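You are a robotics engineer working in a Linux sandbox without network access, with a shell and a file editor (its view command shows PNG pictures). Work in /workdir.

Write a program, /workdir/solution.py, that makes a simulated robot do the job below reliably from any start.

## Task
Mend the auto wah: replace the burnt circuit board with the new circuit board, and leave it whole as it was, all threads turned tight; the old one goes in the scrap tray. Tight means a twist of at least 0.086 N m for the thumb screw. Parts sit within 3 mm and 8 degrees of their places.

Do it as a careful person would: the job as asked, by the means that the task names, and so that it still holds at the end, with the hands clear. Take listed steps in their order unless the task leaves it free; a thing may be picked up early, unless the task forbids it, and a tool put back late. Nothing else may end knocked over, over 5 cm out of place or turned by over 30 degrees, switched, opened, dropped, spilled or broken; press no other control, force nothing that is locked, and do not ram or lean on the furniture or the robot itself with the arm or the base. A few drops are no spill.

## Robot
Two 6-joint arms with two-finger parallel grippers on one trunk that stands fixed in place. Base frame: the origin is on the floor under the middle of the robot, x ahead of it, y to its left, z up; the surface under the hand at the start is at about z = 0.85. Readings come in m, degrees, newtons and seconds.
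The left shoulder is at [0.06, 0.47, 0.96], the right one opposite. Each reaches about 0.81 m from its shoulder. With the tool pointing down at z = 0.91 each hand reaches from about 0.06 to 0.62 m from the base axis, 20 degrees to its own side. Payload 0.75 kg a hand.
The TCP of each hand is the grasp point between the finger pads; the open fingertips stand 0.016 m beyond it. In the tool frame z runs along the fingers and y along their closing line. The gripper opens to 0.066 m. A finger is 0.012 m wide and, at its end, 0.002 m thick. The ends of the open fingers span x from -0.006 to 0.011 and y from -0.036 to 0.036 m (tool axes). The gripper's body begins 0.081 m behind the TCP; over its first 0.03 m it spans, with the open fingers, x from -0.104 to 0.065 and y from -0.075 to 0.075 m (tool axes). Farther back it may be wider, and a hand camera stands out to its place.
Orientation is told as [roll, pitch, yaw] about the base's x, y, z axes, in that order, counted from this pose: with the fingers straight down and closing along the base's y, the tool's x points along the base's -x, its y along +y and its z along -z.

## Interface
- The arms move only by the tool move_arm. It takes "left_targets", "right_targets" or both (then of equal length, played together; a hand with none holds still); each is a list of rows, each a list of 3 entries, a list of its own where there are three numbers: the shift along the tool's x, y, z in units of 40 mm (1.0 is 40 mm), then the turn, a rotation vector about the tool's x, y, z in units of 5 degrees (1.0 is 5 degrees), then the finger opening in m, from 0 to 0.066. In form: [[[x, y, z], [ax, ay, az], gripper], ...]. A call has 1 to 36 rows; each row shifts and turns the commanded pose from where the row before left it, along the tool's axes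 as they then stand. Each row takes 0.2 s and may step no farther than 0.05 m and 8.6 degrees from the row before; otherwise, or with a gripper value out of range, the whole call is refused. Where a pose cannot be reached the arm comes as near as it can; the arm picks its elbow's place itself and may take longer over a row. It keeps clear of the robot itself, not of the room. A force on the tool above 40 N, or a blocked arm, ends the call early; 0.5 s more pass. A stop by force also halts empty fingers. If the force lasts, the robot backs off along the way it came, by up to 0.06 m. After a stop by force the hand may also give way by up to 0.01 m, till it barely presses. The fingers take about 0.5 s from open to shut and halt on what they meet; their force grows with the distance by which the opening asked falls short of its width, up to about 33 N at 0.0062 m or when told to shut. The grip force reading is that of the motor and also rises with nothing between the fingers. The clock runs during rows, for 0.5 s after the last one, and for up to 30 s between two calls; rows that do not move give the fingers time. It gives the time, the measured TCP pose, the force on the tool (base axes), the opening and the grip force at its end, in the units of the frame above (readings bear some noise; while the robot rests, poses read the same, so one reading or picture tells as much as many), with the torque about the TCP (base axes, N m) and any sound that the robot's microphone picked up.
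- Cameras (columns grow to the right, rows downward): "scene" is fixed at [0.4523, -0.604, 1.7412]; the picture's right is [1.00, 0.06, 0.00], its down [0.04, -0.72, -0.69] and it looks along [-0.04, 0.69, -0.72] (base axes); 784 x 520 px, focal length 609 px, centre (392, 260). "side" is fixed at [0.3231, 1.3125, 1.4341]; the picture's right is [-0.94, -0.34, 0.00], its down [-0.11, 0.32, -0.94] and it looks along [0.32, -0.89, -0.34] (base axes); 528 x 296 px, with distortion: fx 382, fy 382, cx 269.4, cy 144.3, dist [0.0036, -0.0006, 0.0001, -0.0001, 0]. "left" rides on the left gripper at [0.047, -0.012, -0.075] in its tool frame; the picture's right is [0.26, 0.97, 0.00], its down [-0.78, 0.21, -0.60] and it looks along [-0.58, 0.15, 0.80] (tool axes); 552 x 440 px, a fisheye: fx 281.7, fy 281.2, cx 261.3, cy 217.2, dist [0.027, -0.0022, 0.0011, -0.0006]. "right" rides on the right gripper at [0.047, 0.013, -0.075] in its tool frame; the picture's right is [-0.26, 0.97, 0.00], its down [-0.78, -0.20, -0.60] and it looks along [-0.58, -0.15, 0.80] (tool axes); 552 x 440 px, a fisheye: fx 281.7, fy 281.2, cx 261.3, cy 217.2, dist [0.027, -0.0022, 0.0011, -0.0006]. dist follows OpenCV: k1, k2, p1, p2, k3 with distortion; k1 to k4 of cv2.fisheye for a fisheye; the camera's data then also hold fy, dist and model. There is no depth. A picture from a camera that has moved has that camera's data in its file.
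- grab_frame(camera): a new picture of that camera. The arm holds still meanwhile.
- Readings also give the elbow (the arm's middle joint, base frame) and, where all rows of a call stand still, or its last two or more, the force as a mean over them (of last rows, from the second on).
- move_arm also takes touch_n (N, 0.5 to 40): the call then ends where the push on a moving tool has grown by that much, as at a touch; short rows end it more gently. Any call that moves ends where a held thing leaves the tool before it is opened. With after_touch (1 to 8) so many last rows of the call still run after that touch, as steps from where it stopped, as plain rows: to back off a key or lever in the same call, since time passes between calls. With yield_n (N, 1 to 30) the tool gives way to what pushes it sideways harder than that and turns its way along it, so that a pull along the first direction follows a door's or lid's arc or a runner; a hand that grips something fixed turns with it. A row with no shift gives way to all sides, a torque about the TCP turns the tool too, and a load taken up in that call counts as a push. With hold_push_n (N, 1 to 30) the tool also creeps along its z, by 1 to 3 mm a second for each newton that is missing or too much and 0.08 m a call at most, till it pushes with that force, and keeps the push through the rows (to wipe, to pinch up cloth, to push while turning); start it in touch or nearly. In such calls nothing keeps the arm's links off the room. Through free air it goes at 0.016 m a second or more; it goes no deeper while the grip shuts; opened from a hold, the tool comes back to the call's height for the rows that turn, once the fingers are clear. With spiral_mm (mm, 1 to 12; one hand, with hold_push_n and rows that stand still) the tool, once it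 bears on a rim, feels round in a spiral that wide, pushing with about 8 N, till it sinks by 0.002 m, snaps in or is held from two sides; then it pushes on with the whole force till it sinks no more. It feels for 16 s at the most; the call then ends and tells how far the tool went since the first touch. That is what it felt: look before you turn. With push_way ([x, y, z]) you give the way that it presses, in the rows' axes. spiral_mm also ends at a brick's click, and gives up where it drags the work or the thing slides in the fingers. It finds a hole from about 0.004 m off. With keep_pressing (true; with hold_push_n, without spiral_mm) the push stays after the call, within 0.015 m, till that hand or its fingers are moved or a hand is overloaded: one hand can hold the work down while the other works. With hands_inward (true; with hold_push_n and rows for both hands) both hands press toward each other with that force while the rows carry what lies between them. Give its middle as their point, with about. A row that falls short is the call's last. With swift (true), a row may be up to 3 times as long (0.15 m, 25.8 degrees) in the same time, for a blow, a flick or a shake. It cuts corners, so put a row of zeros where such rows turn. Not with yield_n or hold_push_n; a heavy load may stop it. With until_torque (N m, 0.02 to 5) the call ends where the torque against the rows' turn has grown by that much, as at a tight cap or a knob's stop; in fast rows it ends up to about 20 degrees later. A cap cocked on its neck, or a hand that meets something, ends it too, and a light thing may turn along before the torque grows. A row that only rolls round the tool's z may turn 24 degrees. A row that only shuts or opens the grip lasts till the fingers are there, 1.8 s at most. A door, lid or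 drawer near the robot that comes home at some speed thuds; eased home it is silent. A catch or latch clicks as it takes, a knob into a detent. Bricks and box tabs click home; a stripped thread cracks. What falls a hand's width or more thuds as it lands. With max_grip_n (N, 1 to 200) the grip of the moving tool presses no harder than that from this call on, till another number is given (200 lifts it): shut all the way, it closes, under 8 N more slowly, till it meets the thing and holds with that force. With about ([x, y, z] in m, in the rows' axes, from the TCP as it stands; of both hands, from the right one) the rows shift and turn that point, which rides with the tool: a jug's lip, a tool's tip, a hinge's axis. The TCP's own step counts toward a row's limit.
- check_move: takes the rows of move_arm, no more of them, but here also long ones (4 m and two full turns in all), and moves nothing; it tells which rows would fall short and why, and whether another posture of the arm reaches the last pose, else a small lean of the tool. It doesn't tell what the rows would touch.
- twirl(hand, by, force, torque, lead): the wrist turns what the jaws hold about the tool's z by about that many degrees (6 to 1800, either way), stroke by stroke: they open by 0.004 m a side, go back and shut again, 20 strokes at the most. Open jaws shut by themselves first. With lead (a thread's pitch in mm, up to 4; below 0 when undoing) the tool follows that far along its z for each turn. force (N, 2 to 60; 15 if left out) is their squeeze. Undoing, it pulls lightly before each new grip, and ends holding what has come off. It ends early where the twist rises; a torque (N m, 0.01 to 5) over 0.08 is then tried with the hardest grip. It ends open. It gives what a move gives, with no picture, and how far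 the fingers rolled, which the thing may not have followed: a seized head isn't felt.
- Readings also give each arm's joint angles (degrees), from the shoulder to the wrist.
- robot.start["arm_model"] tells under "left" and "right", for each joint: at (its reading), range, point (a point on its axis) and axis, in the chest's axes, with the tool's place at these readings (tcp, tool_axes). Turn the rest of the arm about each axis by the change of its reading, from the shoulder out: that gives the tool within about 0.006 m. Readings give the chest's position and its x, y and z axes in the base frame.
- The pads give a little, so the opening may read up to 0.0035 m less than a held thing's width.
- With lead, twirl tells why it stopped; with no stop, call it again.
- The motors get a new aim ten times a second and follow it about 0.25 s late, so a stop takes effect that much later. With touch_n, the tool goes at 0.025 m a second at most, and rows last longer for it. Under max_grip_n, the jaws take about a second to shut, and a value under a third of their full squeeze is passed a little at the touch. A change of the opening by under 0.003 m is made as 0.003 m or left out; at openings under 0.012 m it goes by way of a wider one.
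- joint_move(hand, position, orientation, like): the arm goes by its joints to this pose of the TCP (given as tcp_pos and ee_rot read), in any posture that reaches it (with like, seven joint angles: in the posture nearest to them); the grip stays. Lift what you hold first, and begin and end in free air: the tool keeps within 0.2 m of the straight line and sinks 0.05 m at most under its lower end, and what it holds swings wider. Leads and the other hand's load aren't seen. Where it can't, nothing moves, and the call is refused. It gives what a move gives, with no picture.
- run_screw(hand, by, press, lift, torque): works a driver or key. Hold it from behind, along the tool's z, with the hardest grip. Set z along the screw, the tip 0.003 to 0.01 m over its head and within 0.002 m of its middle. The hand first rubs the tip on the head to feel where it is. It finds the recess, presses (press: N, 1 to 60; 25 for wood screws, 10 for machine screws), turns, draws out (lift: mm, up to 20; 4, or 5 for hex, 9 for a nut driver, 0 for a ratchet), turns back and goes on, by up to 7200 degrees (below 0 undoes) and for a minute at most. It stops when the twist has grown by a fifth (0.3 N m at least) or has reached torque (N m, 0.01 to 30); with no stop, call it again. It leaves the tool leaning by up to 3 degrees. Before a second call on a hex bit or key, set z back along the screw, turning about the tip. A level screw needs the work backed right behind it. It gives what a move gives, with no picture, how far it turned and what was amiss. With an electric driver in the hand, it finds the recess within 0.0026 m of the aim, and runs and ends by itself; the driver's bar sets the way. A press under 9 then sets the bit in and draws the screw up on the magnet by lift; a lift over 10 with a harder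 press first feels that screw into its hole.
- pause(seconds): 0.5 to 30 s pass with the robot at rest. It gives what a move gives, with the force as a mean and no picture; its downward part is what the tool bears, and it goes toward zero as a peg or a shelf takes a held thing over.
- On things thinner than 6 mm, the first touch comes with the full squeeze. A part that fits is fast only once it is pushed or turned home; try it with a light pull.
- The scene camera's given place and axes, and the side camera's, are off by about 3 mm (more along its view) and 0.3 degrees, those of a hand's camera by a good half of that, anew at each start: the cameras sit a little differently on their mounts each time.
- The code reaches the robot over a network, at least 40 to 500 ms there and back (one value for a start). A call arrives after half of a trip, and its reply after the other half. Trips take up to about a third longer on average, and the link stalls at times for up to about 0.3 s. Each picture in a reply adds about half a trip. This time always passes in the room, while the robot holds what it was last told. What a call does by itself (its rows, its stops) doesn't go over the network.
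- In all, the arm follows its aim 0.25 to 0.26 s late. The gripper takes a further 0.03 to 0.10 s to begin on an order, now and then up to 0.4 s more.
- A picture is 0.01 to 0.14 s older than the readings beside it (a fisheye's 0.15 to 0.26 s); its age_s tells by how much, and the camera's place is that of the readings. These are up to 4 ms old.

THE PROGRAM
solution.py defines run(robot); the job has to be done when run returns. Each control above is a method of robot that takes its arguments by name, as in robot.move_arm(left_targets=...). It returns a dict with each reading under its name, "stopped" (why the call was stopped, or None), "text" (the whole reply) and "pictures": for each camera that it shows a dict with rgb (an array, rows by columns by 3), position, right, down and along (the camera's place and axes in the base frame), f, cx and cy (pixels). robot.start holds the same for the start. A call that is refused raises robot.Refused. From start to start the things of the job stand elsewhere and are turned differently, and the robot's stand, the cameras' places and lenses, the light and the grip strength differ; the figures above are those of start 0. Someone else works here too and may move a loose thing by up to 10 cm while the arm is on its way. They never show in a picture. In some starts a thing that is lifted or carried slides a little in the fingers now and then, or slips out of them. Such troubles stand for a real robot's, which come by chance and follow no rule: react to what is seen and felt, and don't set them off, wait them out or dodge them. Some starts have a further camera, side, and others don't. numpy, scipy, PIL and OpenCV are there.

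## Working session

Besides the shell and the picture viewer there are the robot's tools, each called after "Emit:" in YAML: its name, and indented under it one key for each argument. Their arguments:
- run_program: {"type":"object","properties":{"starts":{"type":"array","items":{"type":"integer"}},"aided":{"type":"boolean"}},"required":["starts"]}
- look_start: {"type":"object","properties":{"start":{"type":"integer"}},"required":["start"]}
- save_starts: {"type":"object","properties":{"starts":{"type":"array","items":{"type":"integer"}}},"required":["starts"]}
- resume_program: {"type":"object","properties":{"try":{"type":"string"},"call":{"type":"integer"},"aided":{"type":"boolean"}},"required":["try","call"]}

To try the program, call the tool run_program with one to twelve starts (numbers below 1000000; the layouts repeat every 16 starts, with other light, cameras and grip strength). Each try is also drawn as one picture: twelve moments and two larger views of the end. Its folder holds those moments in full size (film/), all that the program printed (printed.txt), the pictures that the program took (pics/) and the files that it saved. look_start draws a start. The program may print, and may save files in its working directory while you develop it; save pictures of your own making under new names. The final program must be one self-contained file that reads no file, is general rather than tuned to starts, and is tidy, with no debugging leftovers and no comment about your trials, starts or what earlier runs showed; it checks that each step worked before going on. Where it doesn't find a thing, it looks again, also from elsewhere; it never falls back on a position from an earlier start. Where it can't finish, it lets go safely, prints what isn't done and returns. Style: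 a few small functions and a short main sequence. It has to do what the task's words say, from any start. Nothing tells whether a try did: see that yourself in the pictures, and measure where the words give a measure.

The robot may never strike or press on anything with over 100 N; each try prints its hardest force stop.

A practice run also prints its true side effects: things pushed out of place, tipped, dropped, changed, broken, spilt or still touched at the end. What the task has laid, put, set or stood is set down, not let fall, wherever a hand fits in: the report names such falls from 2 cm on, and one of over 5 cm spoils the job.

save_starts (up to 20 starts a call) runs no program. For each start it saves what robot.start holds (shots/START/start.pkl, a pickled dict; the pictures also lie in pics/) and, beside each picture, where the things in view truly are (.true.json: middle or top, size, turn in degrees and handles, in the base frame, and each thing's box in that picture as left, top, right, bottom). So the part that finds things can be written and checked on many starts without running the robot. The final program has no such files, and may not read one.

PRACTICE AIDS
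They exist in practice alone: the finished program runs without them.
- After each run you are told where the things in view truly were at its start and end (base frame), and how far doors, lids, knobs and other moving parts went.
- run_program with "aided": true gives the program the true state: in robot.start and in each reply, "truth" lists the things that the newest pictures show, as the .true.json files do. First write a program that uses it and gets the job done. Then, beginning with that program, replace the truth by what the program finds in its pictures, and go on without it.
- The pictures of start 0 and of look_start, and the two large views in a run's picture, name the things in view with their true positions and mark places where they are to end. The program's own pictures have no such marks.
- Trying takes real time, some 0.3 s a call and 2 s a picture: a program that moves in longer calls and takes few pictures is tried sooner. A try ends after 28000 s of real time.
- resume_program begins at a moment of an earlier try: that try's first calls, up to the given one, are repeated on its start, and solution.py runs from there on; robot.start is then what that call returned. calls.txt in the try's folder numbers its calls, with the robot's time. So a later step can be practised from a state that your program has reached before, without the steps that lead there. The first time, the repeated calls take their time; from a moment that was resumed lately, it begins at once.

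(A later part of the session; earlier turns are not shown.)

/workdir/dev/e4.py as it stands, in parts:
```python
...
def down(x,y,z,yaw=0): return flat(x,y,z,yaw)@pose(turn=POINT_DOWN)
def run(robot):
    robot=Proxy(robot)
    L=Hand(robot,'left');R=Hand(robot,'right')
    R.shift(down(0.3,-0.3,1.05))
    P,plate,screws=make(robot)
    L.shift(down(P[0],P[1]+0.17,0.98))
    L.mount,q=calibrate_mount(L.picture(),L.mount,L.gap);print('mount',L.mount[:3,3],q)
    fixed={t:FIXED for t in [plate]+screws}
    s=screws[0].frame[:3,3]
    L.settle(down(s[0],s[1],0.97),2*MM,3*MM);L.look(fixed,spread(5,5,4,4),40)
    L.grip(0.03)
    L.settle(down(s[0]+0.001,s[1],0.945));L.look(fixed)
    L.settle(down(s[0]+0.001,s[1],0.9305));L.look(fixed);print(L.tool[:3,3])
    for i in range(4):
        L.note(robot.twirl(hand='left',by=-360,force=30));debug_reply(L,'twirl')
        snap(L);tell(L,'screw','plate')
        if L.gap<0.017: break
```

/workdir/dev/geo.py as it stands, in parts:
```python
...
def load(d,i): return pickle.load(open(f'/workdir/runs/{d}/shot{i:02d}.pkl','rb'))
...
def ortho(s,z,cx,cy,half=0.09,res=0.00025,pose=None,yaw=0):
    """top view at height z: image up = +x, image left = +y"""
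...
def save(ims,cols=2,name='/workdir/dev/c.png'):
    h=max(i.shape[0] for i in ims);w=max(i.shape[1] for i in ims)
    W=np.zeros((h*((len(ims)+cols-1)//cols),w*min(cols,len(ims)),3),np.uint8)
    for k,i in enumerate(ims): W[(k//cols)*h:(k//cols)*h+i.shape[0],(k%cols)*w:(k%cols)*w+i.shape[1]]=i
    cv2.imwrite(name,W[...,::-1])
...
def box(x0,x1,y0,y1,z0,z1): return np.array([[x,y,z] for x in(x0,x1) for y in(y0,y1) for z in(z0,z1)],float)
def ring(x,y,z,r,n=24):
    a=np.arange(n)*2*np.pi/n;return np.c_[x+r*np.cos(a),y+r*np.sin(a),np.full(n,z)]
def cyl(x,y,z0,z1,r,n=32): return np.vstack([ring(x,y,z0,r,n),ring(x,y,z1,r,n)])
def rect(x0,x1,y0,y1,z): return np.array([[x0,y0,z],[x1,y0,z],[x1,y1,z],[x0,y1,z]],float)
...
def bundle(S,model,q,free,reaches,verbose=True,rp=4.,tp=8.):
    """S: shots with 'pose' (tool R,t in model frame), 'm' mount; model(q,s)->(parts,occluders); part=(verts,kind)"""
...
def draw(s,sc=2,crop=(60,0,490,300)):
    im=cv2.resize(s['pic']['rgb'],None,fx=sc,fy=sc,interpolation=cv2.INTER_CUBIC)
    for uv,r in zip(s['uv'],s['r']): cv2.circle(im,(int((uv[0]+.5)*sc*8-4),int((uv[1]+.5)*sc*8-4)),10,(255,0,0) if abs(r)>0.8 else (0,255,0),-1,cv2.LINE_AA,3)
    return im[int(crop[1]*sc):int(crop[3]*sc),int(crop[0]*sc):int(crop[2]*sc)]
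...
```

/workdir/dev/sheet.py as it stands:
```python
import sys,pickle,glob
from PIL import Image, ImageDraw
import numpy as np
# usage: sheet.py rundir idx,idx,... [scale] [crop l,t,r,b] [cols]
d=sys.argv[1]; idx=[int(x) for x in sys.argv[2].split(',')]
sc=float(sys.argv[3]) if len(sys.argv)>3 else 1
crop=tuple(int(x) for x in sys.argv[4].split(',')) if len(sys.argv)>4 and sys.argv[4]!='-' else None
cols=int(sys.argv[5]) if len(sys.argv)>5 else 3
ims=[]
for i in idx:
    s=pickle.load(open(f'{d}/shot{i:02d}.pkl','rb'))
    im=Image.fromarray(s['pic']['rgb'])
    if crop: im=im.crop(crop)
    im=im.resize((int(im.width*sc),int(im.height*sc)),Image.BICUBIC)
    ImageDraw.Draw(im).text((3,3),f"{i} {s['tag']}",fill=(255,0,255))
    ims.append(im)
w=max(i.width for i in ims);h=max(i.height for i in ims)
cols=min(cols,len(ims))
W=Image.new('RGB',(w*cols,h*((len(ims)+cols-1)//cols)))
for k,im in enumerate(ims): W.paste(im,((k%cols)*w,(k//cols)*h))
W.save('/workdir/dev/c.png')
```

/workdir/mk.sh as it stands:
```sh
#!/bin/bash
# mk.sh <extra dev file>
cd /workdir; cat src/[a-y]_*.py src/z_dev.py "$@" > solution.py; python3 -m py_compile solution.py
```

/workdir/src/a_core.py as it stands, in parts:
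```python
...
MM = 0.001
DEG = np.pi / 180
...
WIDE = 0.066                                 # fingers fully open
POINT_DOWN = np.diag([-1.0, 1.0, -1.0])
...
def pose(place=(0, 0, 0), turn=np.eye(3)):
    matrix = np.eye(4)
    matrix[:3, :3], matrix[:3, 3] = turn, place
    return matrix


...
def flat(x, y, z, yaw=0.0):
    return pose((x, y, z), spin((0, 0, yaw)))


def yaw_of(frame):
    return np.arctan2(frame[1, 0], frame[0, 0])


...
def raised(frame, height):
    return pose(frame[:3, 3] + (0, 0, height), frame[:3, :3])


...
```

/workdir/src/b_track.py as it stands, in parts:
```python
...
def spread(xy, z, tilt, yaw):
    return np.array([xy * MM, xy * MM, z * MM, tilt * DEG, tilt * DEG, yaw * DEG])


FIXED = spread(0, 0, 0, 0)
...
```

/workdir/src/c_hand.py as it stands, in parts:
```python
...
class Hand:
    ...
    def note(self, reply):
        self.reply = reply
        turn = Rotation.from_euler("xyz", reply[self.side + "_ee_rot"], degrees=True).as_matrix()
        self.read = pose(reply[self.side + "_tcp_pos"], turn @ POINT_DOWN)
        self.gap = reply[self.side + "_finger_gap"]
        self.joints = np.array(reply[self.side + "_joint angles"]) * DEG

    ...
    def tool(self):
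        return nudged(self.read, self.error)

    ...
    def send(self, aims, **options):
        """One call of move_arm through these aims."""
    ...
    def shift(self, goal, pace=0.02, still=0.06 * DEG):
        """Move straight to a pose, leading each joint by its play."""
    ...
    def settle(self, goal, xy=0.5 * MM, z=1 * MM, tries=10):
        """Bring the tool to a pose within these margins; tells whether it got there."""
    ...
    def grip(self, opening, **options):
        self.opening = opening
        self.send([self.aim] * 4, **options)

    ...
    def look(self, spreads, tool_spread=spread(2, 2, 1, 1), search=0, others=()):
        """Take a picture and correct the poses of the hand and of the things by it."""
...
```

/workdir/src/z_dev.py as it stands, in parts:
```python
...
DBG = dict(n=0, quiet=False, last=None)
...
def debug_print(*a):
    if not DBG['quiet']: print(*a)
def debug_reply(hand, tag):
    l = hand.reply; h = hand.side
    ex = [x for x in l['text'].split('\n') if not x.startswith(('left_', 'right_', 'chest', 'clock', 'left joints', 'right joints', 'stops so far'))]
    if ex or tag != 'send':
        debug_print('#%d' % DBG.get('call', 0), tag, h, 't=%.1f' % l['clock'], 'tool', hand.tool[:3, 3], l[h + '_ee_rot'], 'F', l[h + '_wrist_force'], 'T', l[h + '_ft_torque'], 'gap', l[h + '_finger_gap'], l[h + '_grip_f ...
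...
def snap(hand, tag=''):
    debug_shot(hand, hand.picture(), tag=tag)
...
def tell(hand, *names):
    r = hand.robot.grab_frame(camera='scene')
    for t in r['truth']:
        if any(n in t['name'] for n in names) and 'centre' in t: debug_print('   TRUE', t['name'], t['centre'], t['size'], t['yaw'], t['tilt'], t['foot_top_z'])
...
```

```bash
cd /workdir; python3 - <<'E'
s=open('/workdir/dev/e4.py').read()
s="RESUME=('007_start3',26)\n"+s[:s.index("    for i in range(4):")]+'''    DBG['quiet']=False
    L.settle(down(s[0],s[1],0.9305,-100*DEG),tries=3);L.look(fixed);print(L.joints/DEG)
    for i in range(3):
        L.note(robot.twirl(hand='left',by=-360,force=30));debug_reply(L,'twirl');print(L.joints/DEG)
        tell(L,'screw')
        if L.gap<0.017: break
'''
open('/workdir/dev/e4.py','w').write(s)
E
./mk.sh dev/e4.py
```

```text
(no output)
```

Emit:
resume_program:
  try: "007_start3"
  call: 26
  aided: true

```text
start 3: the program ran to its end; ended at 149 s after 11 calls; force stops 0; side effects: wah screw0 is still touched; picture: runs/008_start3/film.png
truly, at the start (base frame, m): new circuit board middle [0.289, -0.105, 0.859], turned -79.0 degrees; back plate middle [0.36, 0.07, 0.912], turned -90.0 degrees; thumb screw middle [0.36, 0.121, 0.91], turned -90.0 degrees; thumb screw middle [0.36, 0.019, 0.91], turned -90.0 degrees; wah scrap top [0.434, -0.112, 0.854], turned -72.0 degrees; wah pedal case middle [0.36, 0.07, 0.883], turned -90.0 degrees; scrap tray middle [0.434, -0.112, 0.864], turned -72.0 degrees; nine-volt battery middle [0.585, -0.065, 0.874], turned -117.0 degrees; test button middle [0.614, 0.162, 0.887], slid to -0.0 (shut 0.0, open 0.004); nine-volt battery middle [0.6, 0.03, 0.874], turned -98.0 degrees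; battery tester middle [0.63, 0.14, 0.865], turned -90.0 degrees; tip tinner tin lid middle [0.59, 0.33, 0.865], turned -90.0 degrees; nine-volt battery middle [0.645, -0.005, 0.874], turned -56.0 degrees
truly, at the end (base frame, m): new circuit board middle [0.289, -0.105, 0.859], turned -79.0 degrees; back plate middle [0.36, 0.071, 0.912], turned -90.0 degrees; thumb screw middle [0.36, 0.122, 0.911], turned 152.0 degrees; thumb screw middle [0.36, 0.02, 0.91], turned -90.0 degrees; wah scrap top [0.434, -0.112, 0.854], turned -72.0 degrees; wah pedal case middle [0.36, 0.071, 0.883], turned -90.0 degrees; scrap tray middle [0.434, -0.112, 0.864], turned -72.0 degrees; test button middle [0.614, 0.162, 0.887], slid to -0.0 (shut 0.0, open 0.004); nine-volt battery middle [0.6, 0.03, 0.874], turned -98.0 degrees; battery tester middle [0.63, 0.14, 0.865], turned -90.0 degrees; nine-volt battery middle [0.585, -0.065, 0.874], turned -117.0 degrees; nine-volt battery middle [0.645, -0.005, 0.874], turned -56.0 degrees; tip tinner tin lid middle [0.59, 0.33, 0.865], turned -90.0 degrees; tip tinner tin middle [0.59, 0.33, 0.857], turned -90.0 degrees; guitar pick middle [0.546, 0.377, 0.851], turned 21.0 degrees; desoldering wick middle [0.669, 0.299, 0.854], turned -75.0 degrees
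truly, parts that move: test button slides from 0 (shut) to 4 (open) mm: -0 at the start, -0 to -0 on the way, -0 at the end
mount [ 0.0443 -0.0139 -0.0745] 0.9852941176470589
--- live after call 26
   shot 2 #26  t=26.9
   look left [ 1.3 -0.9 -0.8  2.  -1.6 -1.8] [('plate', 0.91), ('screw1', 0.75), ('screw-1', 1.0)]
[0.362  0.1225 0.931 ]
   miss [ 0.4 -0.7  1.5 -0.1  0.3 -0. ]
   miss [-1.1  0.6 -1.   0.   0.1  0.3]
   miss [ 0.5 -0.1  0.9 -0.  -0.2  0.1]
   shot 3 #31  t=33.5
   look left [ 0.9 -1.2 -1.   1.7 -2.1 -1.8] [('plate', 0.57), ('screw1', 0.97), ('screw-1', 1.0)]
[ 48.3  22.3   0.   84.2   2.7  73.2 -50.8]
#32 twirl left t=61.2 tool [0.3593 0.1217 0.9281] [0.7, 2.3, 80.7] F [1.6, -2.1, -0.1] T [0.06, 0.03, -0.01] gap 0.0245 0.0 fingers rolled: -360.0 | strokes: 4
[ 48.4  22.    0.   84.9   2.3  72.2 128.3]
   TRUE thumb screw [0.359, 0.121, 0.91] [0.016, 0.016, 0.022] -89.0 0 [0.9, 0.921]
   TRUE thumb screw [0.36, 0.019, 0.91] [0.016, 0.016, 0.022] -90.0 0 [0.899, 0.92]
#34 twirl left t=121.3 tool [0.3599 0.1211 0.929 ] [1.1, 2.2, 99.5] F [0.6, -0.2, 0.6] T [0.16, 0.13, -0.03] gap 0.0444 0.0 fingers rolled: -200.0 | strokes: 6
[ 48.4  21.9   0.   85.    2.2  71.9 147.2]
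   TRUE thumb screw [0.36, 0.121, 0.911] [0.016, 0.016, 0.022] 109.0 0 [0.9, 0.922]
   TRUE thumb screw [0.36, 0.019, 0.91] [0.016, 0.016, 0.022] -90.0 0 [0.899, 0.92]
#36 twirl left t=148.2 tool [0.3602 0.1202 0.9289] [1.9, 2.0, 124.3] F [-2.8, 4.0, 0.4] T [-0.28, -0.21, 0.0] gap 0.0144 32.9 fingers rolled: -43.0 | strokes: 3 | stopped: the arm has no room for the strokes
[ 48.4  21.7   0.   85.2   2.3  71.3 171.9]
   TRUE thumb screw [0.36, 0.122, 0.911] [0.016, 0.016, 0.022] 152.0 0 [0.9, 0.922]
   TRUE thumb screw [0.36, 0.02, 0.91] [0.016, 0.016, 0.022] -90.0 0 [0.899, 0.92]
```

```bash
cd /workdir; python3 - <<'E'
s=open('/workdir/dev/e4.py').read()
s=s[:s.index("    DBG['quiet']=False")]+'''    def roll(h,deg,opening,pre=0,**k):
        n=int(abs(deg)/23.5)+1;h.opening=opening
        h.send([h.aim]*pre+[h.aim@flat(0,0,0,deg*DEG*(i+1)/n) for i in range(n)],**k)
    L.grip(0.026)
    roll(L,(L.joints[6]/DEG+165),0.026)
    yaw=yaw_of(L.tool@pose(turn=POINT_DOWN))
    sc=screws[0]
    for i in range(14):
        L.look({plate:FIXED,screws[1]:FIXED,sc:spread(0.3,1.5,0,0)})
        s=sc.frame[:3,3];print('screw',s,'q6',L.joints[6]/DEG)
        DBG['quiet']=True
        L.settle(down(s[0],s[1],s[2]+0.0185,yaw),xy=1*MM,tries=4)
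        DBG['quiet']=False
        L.grip(0.0);debug_reply(L,'grip')
        roll(L,-330,0.0);debug_reply(L,'rolled')
        L.grip(0.026)
        roll(L,330,0.026)
        tell(L,'screw')
'''
open('/workdir/dev/e4.py','w').write(s)
E
./mk.sh dev/e4.py
```

```text
(no output)
```

Emit:
resume_program:
  try: "007_start3"
  call: 26
  aided: true

```text
start 3: the program ran to its end; ended at 229 s after 131 calls; force stops 0; side effects: none; picture: runs/009_start3/film.png
truly, at the start (base frame, m): new circuit board middle [0.289, -0.105, 0.859], turned -79.0 degrees; back plate middle [0.36, 0.07, 0.912], turned -90.0 degrees; thumb screw middle [0.36, 0.121, 0.91], turned -90.0 degrees; thumb screw middle [0.36, 0.019, 0.91], turned -90.0 degrees; wah scrap top [0.434, -0.112, 0.854], turned -72.0 degrees; wah pedal case middle [0.36, 0.07, 0.883], turned -90.0 degrees; scrap tray middle [0.434, -0.112, 0.864], turned -72.0 degrees; nine-volt battery middle [0.585, -0.065, 0.874], turned -117.0 degrees; test button middle [0.614, 0.162, 0.887], slid to -0.0 (shut 0.0, open 0.004); nine-volt battery middle [0.6, 0.03, 0.874], turned -98.0 degrees; battery tester middle [0.63, 0.14, 0.865], turned -90.0 degrees; tip tinner tin lid middle [0.59, 0.33, 0.865], turned -90.0 degrees; nine-volt battery middle [0.645, -0.005, 0.874], turned -56.0 degrees
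truly, at the end (base frame, m): new circuit board middle [0.289, -0.105, 0.859], turned -79.0 degrees; back plate middle [0.36, 0.071, 0.912], turned -90.0 degrees; thumb screw middle [0.36, 0.121, 0.914], turned -154.0 degrees; thumb screw middle [0.36, 0.02, 0.91], turned -90.0 degrees; wah scrap top [0.434, -0.112, 0.854], turned -72.0 degrees; wah pedal case middle [0.36, 0.071, 0.883], turned -90.0 degrees; scrap tray middle [0.434, -0.112, 0.864], turned -72.0 degrees; test button middle [0.614, 0.162, 0.887], slid to -0.0 (shut 0.0, open 0.004); nine-volt battery middle [0.6, 0.03, 0.874], turned -98.0 degrees; battery tester middle [0.63, 0.14, 0.865], turned -90.0 degrees; nine-volt battery middle [0.585, -0.065, 0.874], turned -117.0 degrees; tip tinner tin lid middle [0.59, 0.33, 0.865], turned -90.0 degrees; nine-volt battery middle [0.645, -0.005, 0.874], turned -56.0 degrees; tip tinner tin middle [0.59, 0.33, 0.857], turned -90.0 degrees; guitar pick middle [0.546, 0.377, 0.851], turned 21.0 degrees; desoldering wick middle [0.669, 0.299, 0.854], turned -75.0 degrees
truly, parts that move: test button slides from 0 (shut) to 4 (open) mm: -0 at the start, -0 to -0 on the way, -0 at the end
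914] [0.016, 0.016, 0.022] -41.0 0 [0.903, 0.925]
   TRUE thumb screw [0.36, 0.019, 0.91] [0.016, 0.016, 0.022] -90.0 0 [0.899, 0.92]
   shot 13 #120  t=172.1
   look left [ 1.2 -0.4 -0.8  1.8 -2.  -1.8] [('plate', 0.92), ('screw-1', 0.94), ('screw1', 0.84)]
screw [0.3604 0.1205 0.9158] q6 -164.1
#123 grip left t=175.7 tool [0.3596 0.1213 0.9338] [2.5, -0.9, 148.0] F [-3.0, 3.4, 0.4] T [-0.2, -0.19, 0.05] gap 0.0144 32.8 
#124 rolled left t=179.3 tool [0.3598 0.1208 0.9338] [2.7, 0.4, 117.4] F [2.0, -3.0, 7.2] T [-0.1, -0.15, -0.02] gap 0.0144 33.5 
   TRUE thumb screw [0.36, 0.12, 0.914] [0.016, 0.016, 0.022] -71.0 0 [0.903, 0.925]
   TRUE thumb screw [0.36, 0.019, 0.91] [0.016, 0.016, 0.022] -90.0 0 [0.899, 0.92]
   shot 14 #129  t=185.8
   look left [ 1.4 -0.4 -0.9  1.8 -2.  -1.9] [('plate', 0.93), ('screw-1', 1.0), ('screw1', 0.81)]
screw [0.3605 0.1205 0.9159] q6 -164.6
#131 grip left t=188.8 tool [0.3605 0.1212 0.9357] [2.2, -0.7, 148.0] F [1.5, -1.3, -0.5] T [-0.09, 0.01, 0.03] gap 0.0144 33.0 
#132 rolled left t=192.5 tool [0.361  0.1201 0.9374] [2.2, 0.8, 117.8] F [6.3, -6.3, 0.6] T [0.15, 0.13, -0.01] gap 0.0144 33.4 
   TRUE thumb screw [0.361, 0.121, 0.914] [0.016, 0.016, 0.022] -95.0 0 [0.903, 0.925]
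   TRUE thumb screw [0.36, 0.019, 0.91] [0.016, 0.016, 0.022] -90.0 0 [0.899, 0.92]
   shot 15 #137  t=199.1
   look left [ 0.4 -0.6 -0.8  1.8 -1.9 -1.3] [('plate', 0.92), ('screw-1', 1.0), ('screw1', 0.88)]
screw [0.3605 0.1207 0.9163] q6 -164.1
#142 grip left t=204.5 tool [0.3588 0.1206 0.9334] [2.5, -0.8, 147.4] F [4.7, -5.4, 3.5] T [0.23, 0.19, -0.03] gap 0.0144 32.6 
#143 rolled left t=208.1 tool [0.3591 0.1208 0.9335] [2.7, 0.7, 117.1] F [2.7, -1.6, 0.6] T [-0.07, -0.08, 0.04] gap 0.0144 33.2 
   TRUE thumb screw [0.36, 0.12, 0.914] [0.016, 0.016, 0.022] -127.0 0 [0.903, 0.925]
   TRUE thumb screw [0.36, 0.018, 0.91] [0.016, 0.016, 0.022] -90.0 0 [0.899, 0.92]
   shot 16 #148  t=215.0
   look left [ 1.1 -0.1 -1.   1.8 -2.  -1.8] [('plate', 0.92), ('screw-1', 0.97), ('screw1', 0.84)]
screw [0.3605 0.1205 0.9161] q6 -165.0
#153 grip left t=220.2 tool [0.3602 0.122  0.9313] [2.5, -0.8, 148.3] F [7.2, -6.5, 1.5] T [0.11, 0.19, -0.05] gap 0.0144 33.1 
#154 rolled left t=224.0 tool [0.3597 0.1221 0.9318] [2.6, 0.4, 118.2] F [4.7, -3.7, -0.1] T [0.14, 0.08, -0.05] gap 0.0144 32.1 
   TRUE thumb screw [0.36, 0.121, 0.914] [0.016, 0.016, 0.022] -154.0 0 [0.903, 0.925]
   TRUE thumb screw [0.36, 0.02, 0.91] [0.016, 0.016, 0.022] -90.0 0 [0.899, 0.92]
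```

```bash
cd /workdir; grep -E "^screw|TRUE thumb screw \[0.3[56].?.?, 0.12" runs/009_start3/printed.txt | paste - - | cut -c1-160
```

```text
screw [0.3601 0.1209 0.9114] q6 -164.7	   TRUE thumb screw [0.36, 0.12, 0.91] [0.016, 0.016, 0.022] -120.0 0 [0.9, 0.921]
screw [0.3601 0.1208 0.912 ] q6 -163.8	   TRUE thumb screw [0.36, 0.121, 0.911] [0.016, 0.016, 0.022] -151.0 0 [0.9, 0.922]
screw [0.3602 0.1209 0.9127] q6 -164.4	   TRUE thumb screw [0.36, 0.121, 0.912] [0.016, 0.016, 0.022] 178.0 0 [0.901, 0.922]
screw [0.3602 0.1208 0.9135] q6 -163.9	   TRUE thumb screw [0.36, 0.121, 0.912] [0.016, 0.016, 0.022] 147.0 0 [0.902, 0.923]
screw [0.3602 0.1209 0.9142] q6 -164.5	   TRUE thumb screw [0.361, 0.121, 0.913] [0.016, 0.016, 0.022] 116.0 0 [0.902, 0.924]
screw [0.3602 0.1208 0.9148] q6 -164.3	   TRUE thumb screw [0.361, 0.121, 0.914] [0.016, 0.016, 0.022] 85.0 0 [0.903, 0.924]
screw [0.3603 0.1208 0.9156] q6 -164.6	   TRUE thumb screw [0.36, 0.121, 0.914] [0.016, 0.016, 0.022] 55.0 0 [0.903, 0.925]
screw [0.3603 0.1209 0.9159] q6 -164.6	   TRUE thumb screw [0.361, 0.121, 0.914] [0.016, 0.016, 0.022] 23.0 0 [0.903, 0.925]
screw [0.3604 0.1207 0.9155] q6 -164.4	   TRUE thumb screw [0.359, 0.121, 0.914] [0.016, 0.016, 0.022] -12.0 0 [0.903, 0.925]
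screw [0.3604 0.1209 0.9164] q6 -165.6	   TRUE thumb screw [0.36, 0.12, 0.914] [0.016, 0.016, 0.022] -41.0 0 [0.903, 0.925]
screw [0.3604 0.1205 0.9158] q6 -164.1	   TRUE thumb screw [0.36, 0.12, 0.914] [0.016, 0.016, 0.022] -71.0 0 [0.903, 0.925]
screw [0.3605 0.1205 0.9159] q6 -164.6	   TRUE thumb screw [0.361, 0.121, 0.914] [0.016, 0.016, 0.022] -95.0 0 [0.903, 0.925]
screw [0.3605 0.1207 0.9163] q6 -164.1	   TRUE thumb screw [0.36, 0.12, 0.914] [0.016, 0.016, 0.022] -127.0 0 [0.903, 0.925]
screw [0.3605 0.1205 0.9161] q6 -165.0	   TRUE thumb screw [0.36, 0.121, 0.914] [0.016, 0.016, 0.022] -154.0 0 [0.903, 0.925]
```

```bash
cd /workdir; python3 - <<'E'
s=open('/workdir/dev/e4.py').read()
s=s.replace("RESUME=('007_start3',26)","RESUME=('009_start3',157)")
s=s.replace("        DBG['quiet']=True\n","").replace("        DBG['quiet']=False\n","").replace("print('screw',s,'q6',L.joints[6]/DEG)","debug_print('screw',s)")
s+='''    DBG['quiet']=True
    L.shift(raised(L.tool,0.03));L.shift(down(s[0],s[1],0.96,-90*DEG))
    sc=screws[1];s=sc.frame[:3,3]
    L.settle(down(s[0],s[1],0.95,-90*DEG),tries=2)
    L.look({plate:FIXED,sc:FIXED},search=10)
    roll(L,(L.joints[6]/DEG+165),0.026)
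    yaw=yaw_of(L.tool@pose(turn=POINT_DOWN))
    L.settle(down(s[0],s[1],0.945,yaw),tries=3)
    for i in range(8):
        L.look({plate:FIXED,screws[0]:FIXED,sc:spread(0.3,1.5,0,0)})
        s=sc.frame[:3,3];print('screw',s,sc.match)
        L.settle(down(s[0],s[1],s[2]+0.0185,yaw),xy=1*MM,tries=4)
        L.grip(0.0)
        roll(L,-330,0.0)
        L.grip(0.026)
        roll(L,330 if i<7 else 180,0.026)
    DBG['quiet']=False
    tell(L,'screw')
    L.shift(raised(L.tool,0.025));L.opening=0.052
    L.settle(down(P[0]+0.002,P[1],0.955),tries=3);L.look({plate:FIXED,screws[0]:spread(.5,1,0,0),screws[1]:spread(.5,1,0,0)})
    L.settle(down(P[0]+0.002,P[1],0.929),tries=4)
    L.grip(0.0);debug_reply(L,'grip');snap(L)
    L.shift(raised(L.tool,0.035),pace=0.005);snap(L);tell(L,'screw','plate','case')
    L.shift(down(P[0],P[1]+0.17,0.96));L.shift(down(P[0],P[1]+0.17,0.895));snap(L)
    L.settle(down(P[0],P[1]+0.17,0.8745),tries=2);debug_reply(L,'down');snap(L);tell(L,'screw','plate')
    L.grip(0.052);L.shift(raised(L.tool,0.04));snap(L);tell(L,'screw','plate','board','batt')
    L.shift(raised(L.tool,0.05));L.opening=WIDE
    for p,y in [((0,0,1.0),0),((0.02,0,.95),0),((-0.02,0,.95),0),((0,0.0,.95),-90),((0,0,.95),-180),((0,0,.95),-60),((0,0,.96),80)]:
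        L.shift(down(P[0]+p[0],P[1]+p[1],p[2],y*DEG));snap(L)
    tell(L,'screw','plate','board','batt','case')
'''
open('/workdir/dev/e4.py','w').write(s)
E
./mk.sh dev/e4.py; tail -2 runs/009_start3/calls.txt
```

```text
156 229.0 s move_arm
157 229.2 s grab_frame
```

Emit:
resume_program:
  try: "009_start3"
  call: 157
  aided: true

```text
start 3: the program ran to its end; ended at 415 s after 130 calls; force stops 0; side effects: none; picture: runs/010_start3/film.png
truly, at the start (base frame, m): new circuit board middle [0.289, -0.105, 0.859], turned -79.0 degrees; back plate middle [0.36, 0.07, 0.912], turned -90.0 degrees; thumb screw middle [0.36, 0.121, 0.91], turned -90.0 degrees; thumb screw middle [0.36, 0.019, 0.91], turned -90.0 degrees; wah scrap top [0.434, -0.112, 0.854], turned -72.0 degrees; wah pedal case middle [0.36, 0.07, 0.883], turned -90.0 degrees; scrap tray middle [0.434, -0.112, 0.864], turned -72.0 degrees; nine-volt battery middle [0.585, -0.065, 0.874], turned -117.0 degrees; test button middle [0.614, 0.162, 0.887], slid to -0.0 (shut 0.0, open 0.004); nine-volt battery middle [0.6, 0.03, 0.874], turned -98.0 degrees; battery tester middle [0.63, 0.14, 0.865], turned -90.0 degrees; tip tinner tin lid middle [0.59, 0.33, 0.865], turned -90.0 degrees; nine-volt battery middle [0.645, -0.005, 0.874], turned -56.0 degrees
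truly, at the end (base frame, m): new circuit board middle [0.289, -0.105, 0.859], turned -79.0 degrees; blue battery middle [0.359, 0.054, 0.894], turned -91.0 degrees; back plate middle [0.358, 0.24, 0.857], turned -91.0 degrees; thumb screw middle [0.358, 0.291, 0.861], turned -156.0 degrees; thumb screw middle [0.356, 0.189, 0.861], turned 25.0 degrees; burnt circuit board middle [0.36, 0.07, 0.893], turned -90.0 degrees; wah scrap top [0.434, -0.112, 0.854], turned -72.0 degrees; wah pedal case middle [0.36, 0.07, 0.883], turned -90.0 degrees; scrap tray middle [0.434, -0.112, 0.864], turned -72.0 degrees; nine-volt battery middle [0.6, 0.03, 0.874], turned -98.0 degrees; nine-volt battery middle [0.585, -0.065, 0.874], turned -117.0 degrees; test button middle [0.614, 0.162, 0.887], slid to -0.0 (shut 0.0, open 0.004); battery tester middle [0.63, 0.14, 0.865], turned -90.0 degrees; nine-volt battery middle [0.645, -0.005, 0.874], turned -56.0 degrees; tip tinner tin lid middle [0.59, 0.33, 0.865], turned -90.0 degrees; tip tinner tin middle [0.59, 0.33, 0.857], turned -90.0 degrees
truly, parts that move: test button slides from 0 (shut) to 4 (open) mm: -0 at the start, -0 to -0 on the way, -0 at the end
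022] -155.0 0 [0.935, 0.956]
   TRUE thumb screw [0.361, 0.017, 0.946] [0.016, 0.016, 0.022] 26.0 0 [0.935, 0.957]
   TRUE wah pedal case [0.36, 0.07, 0.883] [0.119, 0.094, 0.05] -90.0 0 [0.858, 0.908]
   shot 29 #254  t=377.0
   miss [ 0.6  0.4  0.7 -0.1 -0.1  0.1]
   miss [ 0.4  0.7 -0.8  0.1  0.1  0. ]
#256 down left t=379.1 tool [0.3596 0.2393 0.8753] [-1.4, 2.0, 1.1] F [4.3, -2.4, -5.4] T [0.15, 0.05, -0.07] gap 0.0353 33.3 
   shot 30 #258  t=380.2
   TRUE back plate [0.358, 0.24, 0.86] [0.119, 0.094, 0.014] -91.0 0 [0.853, 0.868]
   TRUE thumb screw [0.358, 0.291, 0.861] [0.016, 0.016, 0.022] -156.0 0 [0.85, 0.872]
   TRUE thumb screw [0.356, 0.189, 0.861] [0.016, 0.016, 0.022] 25.0 2 [0.85, 0.872]
   shot 31 #263  t=384.8
   TRUE new circuit board [0.289, -0.105, 0.859] [0.09, 0.066, 0.018] -79.0 0 [0.85, 0.868]
   TRUE blue battery [0.359, 0.054, 0.894] [0.026, 0.048, 0.017] -91.0 0 [0.886, 0.903]
   TRUE back plate [0.358, 0.24, 0.857] [0.119, 0.094, 0.014] -91.0 0 [0.85, 0.864]
   TRUE thumb screw [0.358, 0.291, 0.861] [0.016, 0.016, 0.022] -156.0 0 [0.85, 0.872]
   TRUE thumb screw [0.356, 0.189, 0.861] [0.016, 0.016, 0.022] 25.0 0 [0.85, 0.872]
   TRUE burnt circuit board [0.36, 0.07, 0.893] [0.09, 0.066, 0.018] -90.0 0 [0.884, 0.902]
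   TRUE battery tester [0.63, 0.14, 0.865] [0.11, 0.07, 0.03] -90.0 0 [0.85, 0.88]
   shot 32 #268  t=390.0
   shot 33 #271  t=392.6
   shot 34 #274  t=395.2
   shot 35 #277  t=399.6
   shot 36 #280  t=404.0
   shot 37 #283  t=409.2
   shot 38 #286  t=414.8
   TRUE new circuit board [0.289, -0.105, 0.859] [0.09, 0.066, 0.018] -79.0 0 [0.85, 0.868]
   TRUE blue battery [0.359, 0.054, 0.894] [0.026, 0.048, 0.017] -91.0 0 [0.886, 0.903]
   TRUE back plate [0.358, 0.24, 0.857] [0.119, 0.094, 0.014] -91.0 0 [0.85, 0.864]
   TRUE thumb screw [0.358, 0.291, 0.861] [0.016, 0.016, 0.022] -156.0 0 [0.85, 0.872]
   TRUE thumb screw [0.356, 0.189, 0.861] [0.016, 0.016, 0.022] 25.0 0 [0.85, 0.872]
   TRUE burnt circuit board [0.36, 0.07, 0.893] [0.09, 0.066, 0.018] -90.0 0 [0.884, 0.902]
   TRUE wah pedal case [0.36, 0.07, 0.883] [0.119, 0.094, 0.05] -90.0 0 [0.858, 0.908]
   TRUE nine-volt battery [0.6, 0.03, 0.874] [0.026, 0.017, 0.048] -98.0 0 [0.85, 0.898]
   TRUE nine-volt battery [0.585, -0.065, 0.874] [0.026, 0.017, 0.048] -117.0 0 [0.85, 0.898]
   TRUE battery tester [0.63, 0.14, 0.865] [0.11, 0.07, 0.03] -90.0 0 [0.85, 0.88]
   TRUE nine-volt battery [0.645, -0.005, 0.874] [0.026, 0.017, 0.048] -56.0 0 [0.85, 0.898]
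```

```bash
cd /workdir; python3 dev/sheet.py runs/010_start3 28,31,33,35,36,38 1.4 70,0,470,300
```

```text
(no output)
```

View /workdir/dev/c.png

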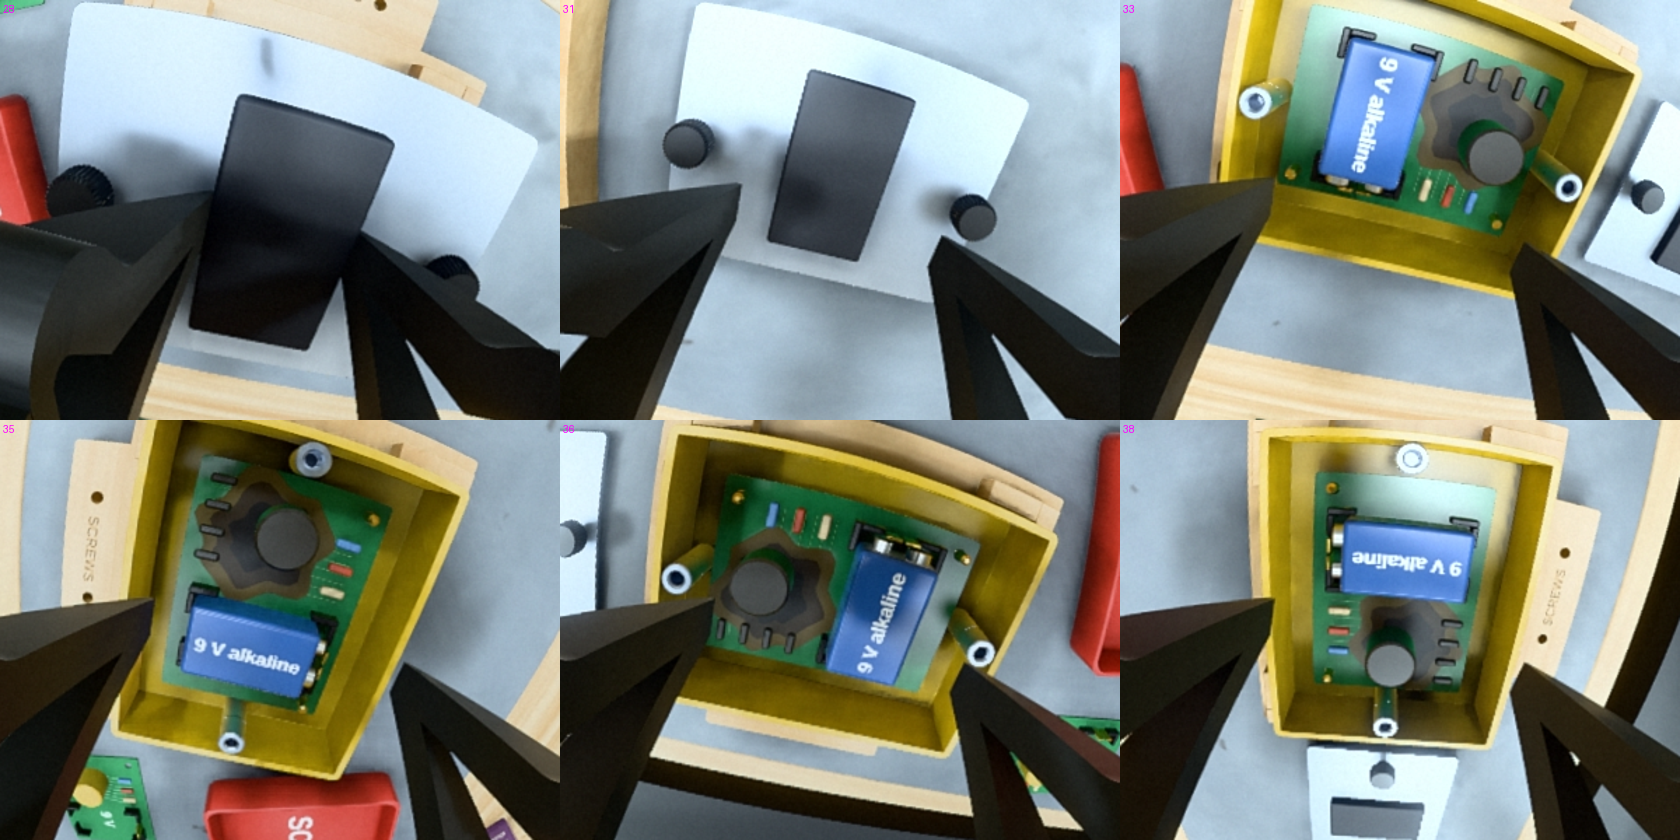

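```bash
cd /workdir; cat >> dev/geo.py <<'E'
def prep2(d,i,origin,yaw=0):
    s=load(d,i);s['id']=(d[:3],i)
    s['m']=(s['mount'][:3,:3],s['mount'][:3,3]);R,t=s['tool'][:3,:3],s['tool'][:3,3]
    Q=Rot.from_euler('z',yaw,degrees=True).as_matrix()
    s['pose']=(Q.T@R,Q.T@(t-[origin[0],origin[1],0]));return s
E
cat > dev/b2.py <<'E'
import sys;sys.path.insert(0,'/workdir/dev')
from geo import *
q=dict(wx=.0445,wy=.057,pz=.908,pr=.0045,hr=.0023,bz=.8856,kx=0.,ky=.027,kr=.0098,kz=.902,x0=-.025,x1=.020,y0=-.029,y1=-.003,z1=.903)
def model(q,s):
    g=type('q',(),q)
    K=cyl(g.kx,g.ky,g.bz,g.kz,g.kr);B=box(g.x0,g.x1,g.y0,g.y1,g.bz,g.z1)
    walls=[box(-.047,-g.wx-.0003,-.0595,.0595,.858,.9077),box(g.wx+.0003,.047,-.0595,.0595,.858,.9077),box(-.047,.047,-.0595,-g.wy-.0003,.858,.9077),box(-.047,.047,g.wy+.0003,.0595,.858,.9077)]
    parts=[(rect(-.047,.047,-.0595,.0595,.908),'any'),(rect(-g.wx,g.wx,-g.wy,g.wy,.908),'any'),(rect(-.033,.033,-.045,.045,g.bz),'green'),(ring(g.kx,g.ky,g.kz,g.kr),'any'),(B,'any')]
    parts+=[(ring(0,k*.051,g.pz,g.pr,16),'any') for k in(-1,1)]
    return parts,walls+[K,B]
S=[prep2('010_start3',i,(.36,.07)) for i in range(32,39)]
q=bundle(S,model,q,[k for k in q],[(4,1),(3,1),(2,1),(2,1)],rp=1,tp=1)
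save([ortho(S[1],.8856,0,0,.065,.00016,S[1]['c']),ortho(S[4],.8856,0,0,.065,.00016,S[4]['c']),draw(S[3],1.9),draw(S[6],1.9)],2)
E
python3 dev/b2.py
```

```text
('010', 32) rot [ 0.3 -0.3  0.1] toolrot [-0.3 -0.3 -0.1] t [-0.4 -1.1  0.5] b 0.0 n 390 med 0.17
('010', 33) rot [ 0.3 -0.  -0.2] toolrot [-0.3 -0.   0.2] t [-0.1 -0.7 -0. ] b 0.0 n 301 med 0.12
('010', 34) rot [ 0.4 -0.1 -0.3] toolrot [-0.4 -0.1  0.3] t [ 0.  -0.9  0.2] b 0.0 n 309 med 0.15
('010', 35) rot [ 0.2 -0.2 -0.1] toolrot [-0.2  0.2  0.1] t [-0.3 -1.  -0.2] b 0.0 n 335 med 0.17
('010', 36) rot [ 0.1  0.3 -0.2] toolrot [ 0.1 -0.3  0.2] t [-0.2 -0.6 -0.3] b 0.0 n 355 med 0.15
('010', 37) rot [ 0.3 -0.1 -0.1] toolrot [-0.2  0.3  0.1] t [ 0.  -1.1  0.1] b 0.0 n 321 med 0.12
('010', 38) rot [ 0.4  0.1 -0. ] toolrot [-0.1 -0.3  0. ] t [ 0.1 -0.6 -0. ] b 0.0 n 375 med 0.18
{'wx': 44.06, 'wy': 56.6, 'pz': 907.74, 'pr': 5.01, 'hr': 2.3, 'bz': 885.64, 'kx': 0.07, 'ky': 25.48, 'kr': 9.17, 'kz': 901.82, 'x0': -23.96, 'x1': 20.06, 'y0': -28.55, 'y1': -2.98, 'z1': 901.99}
```

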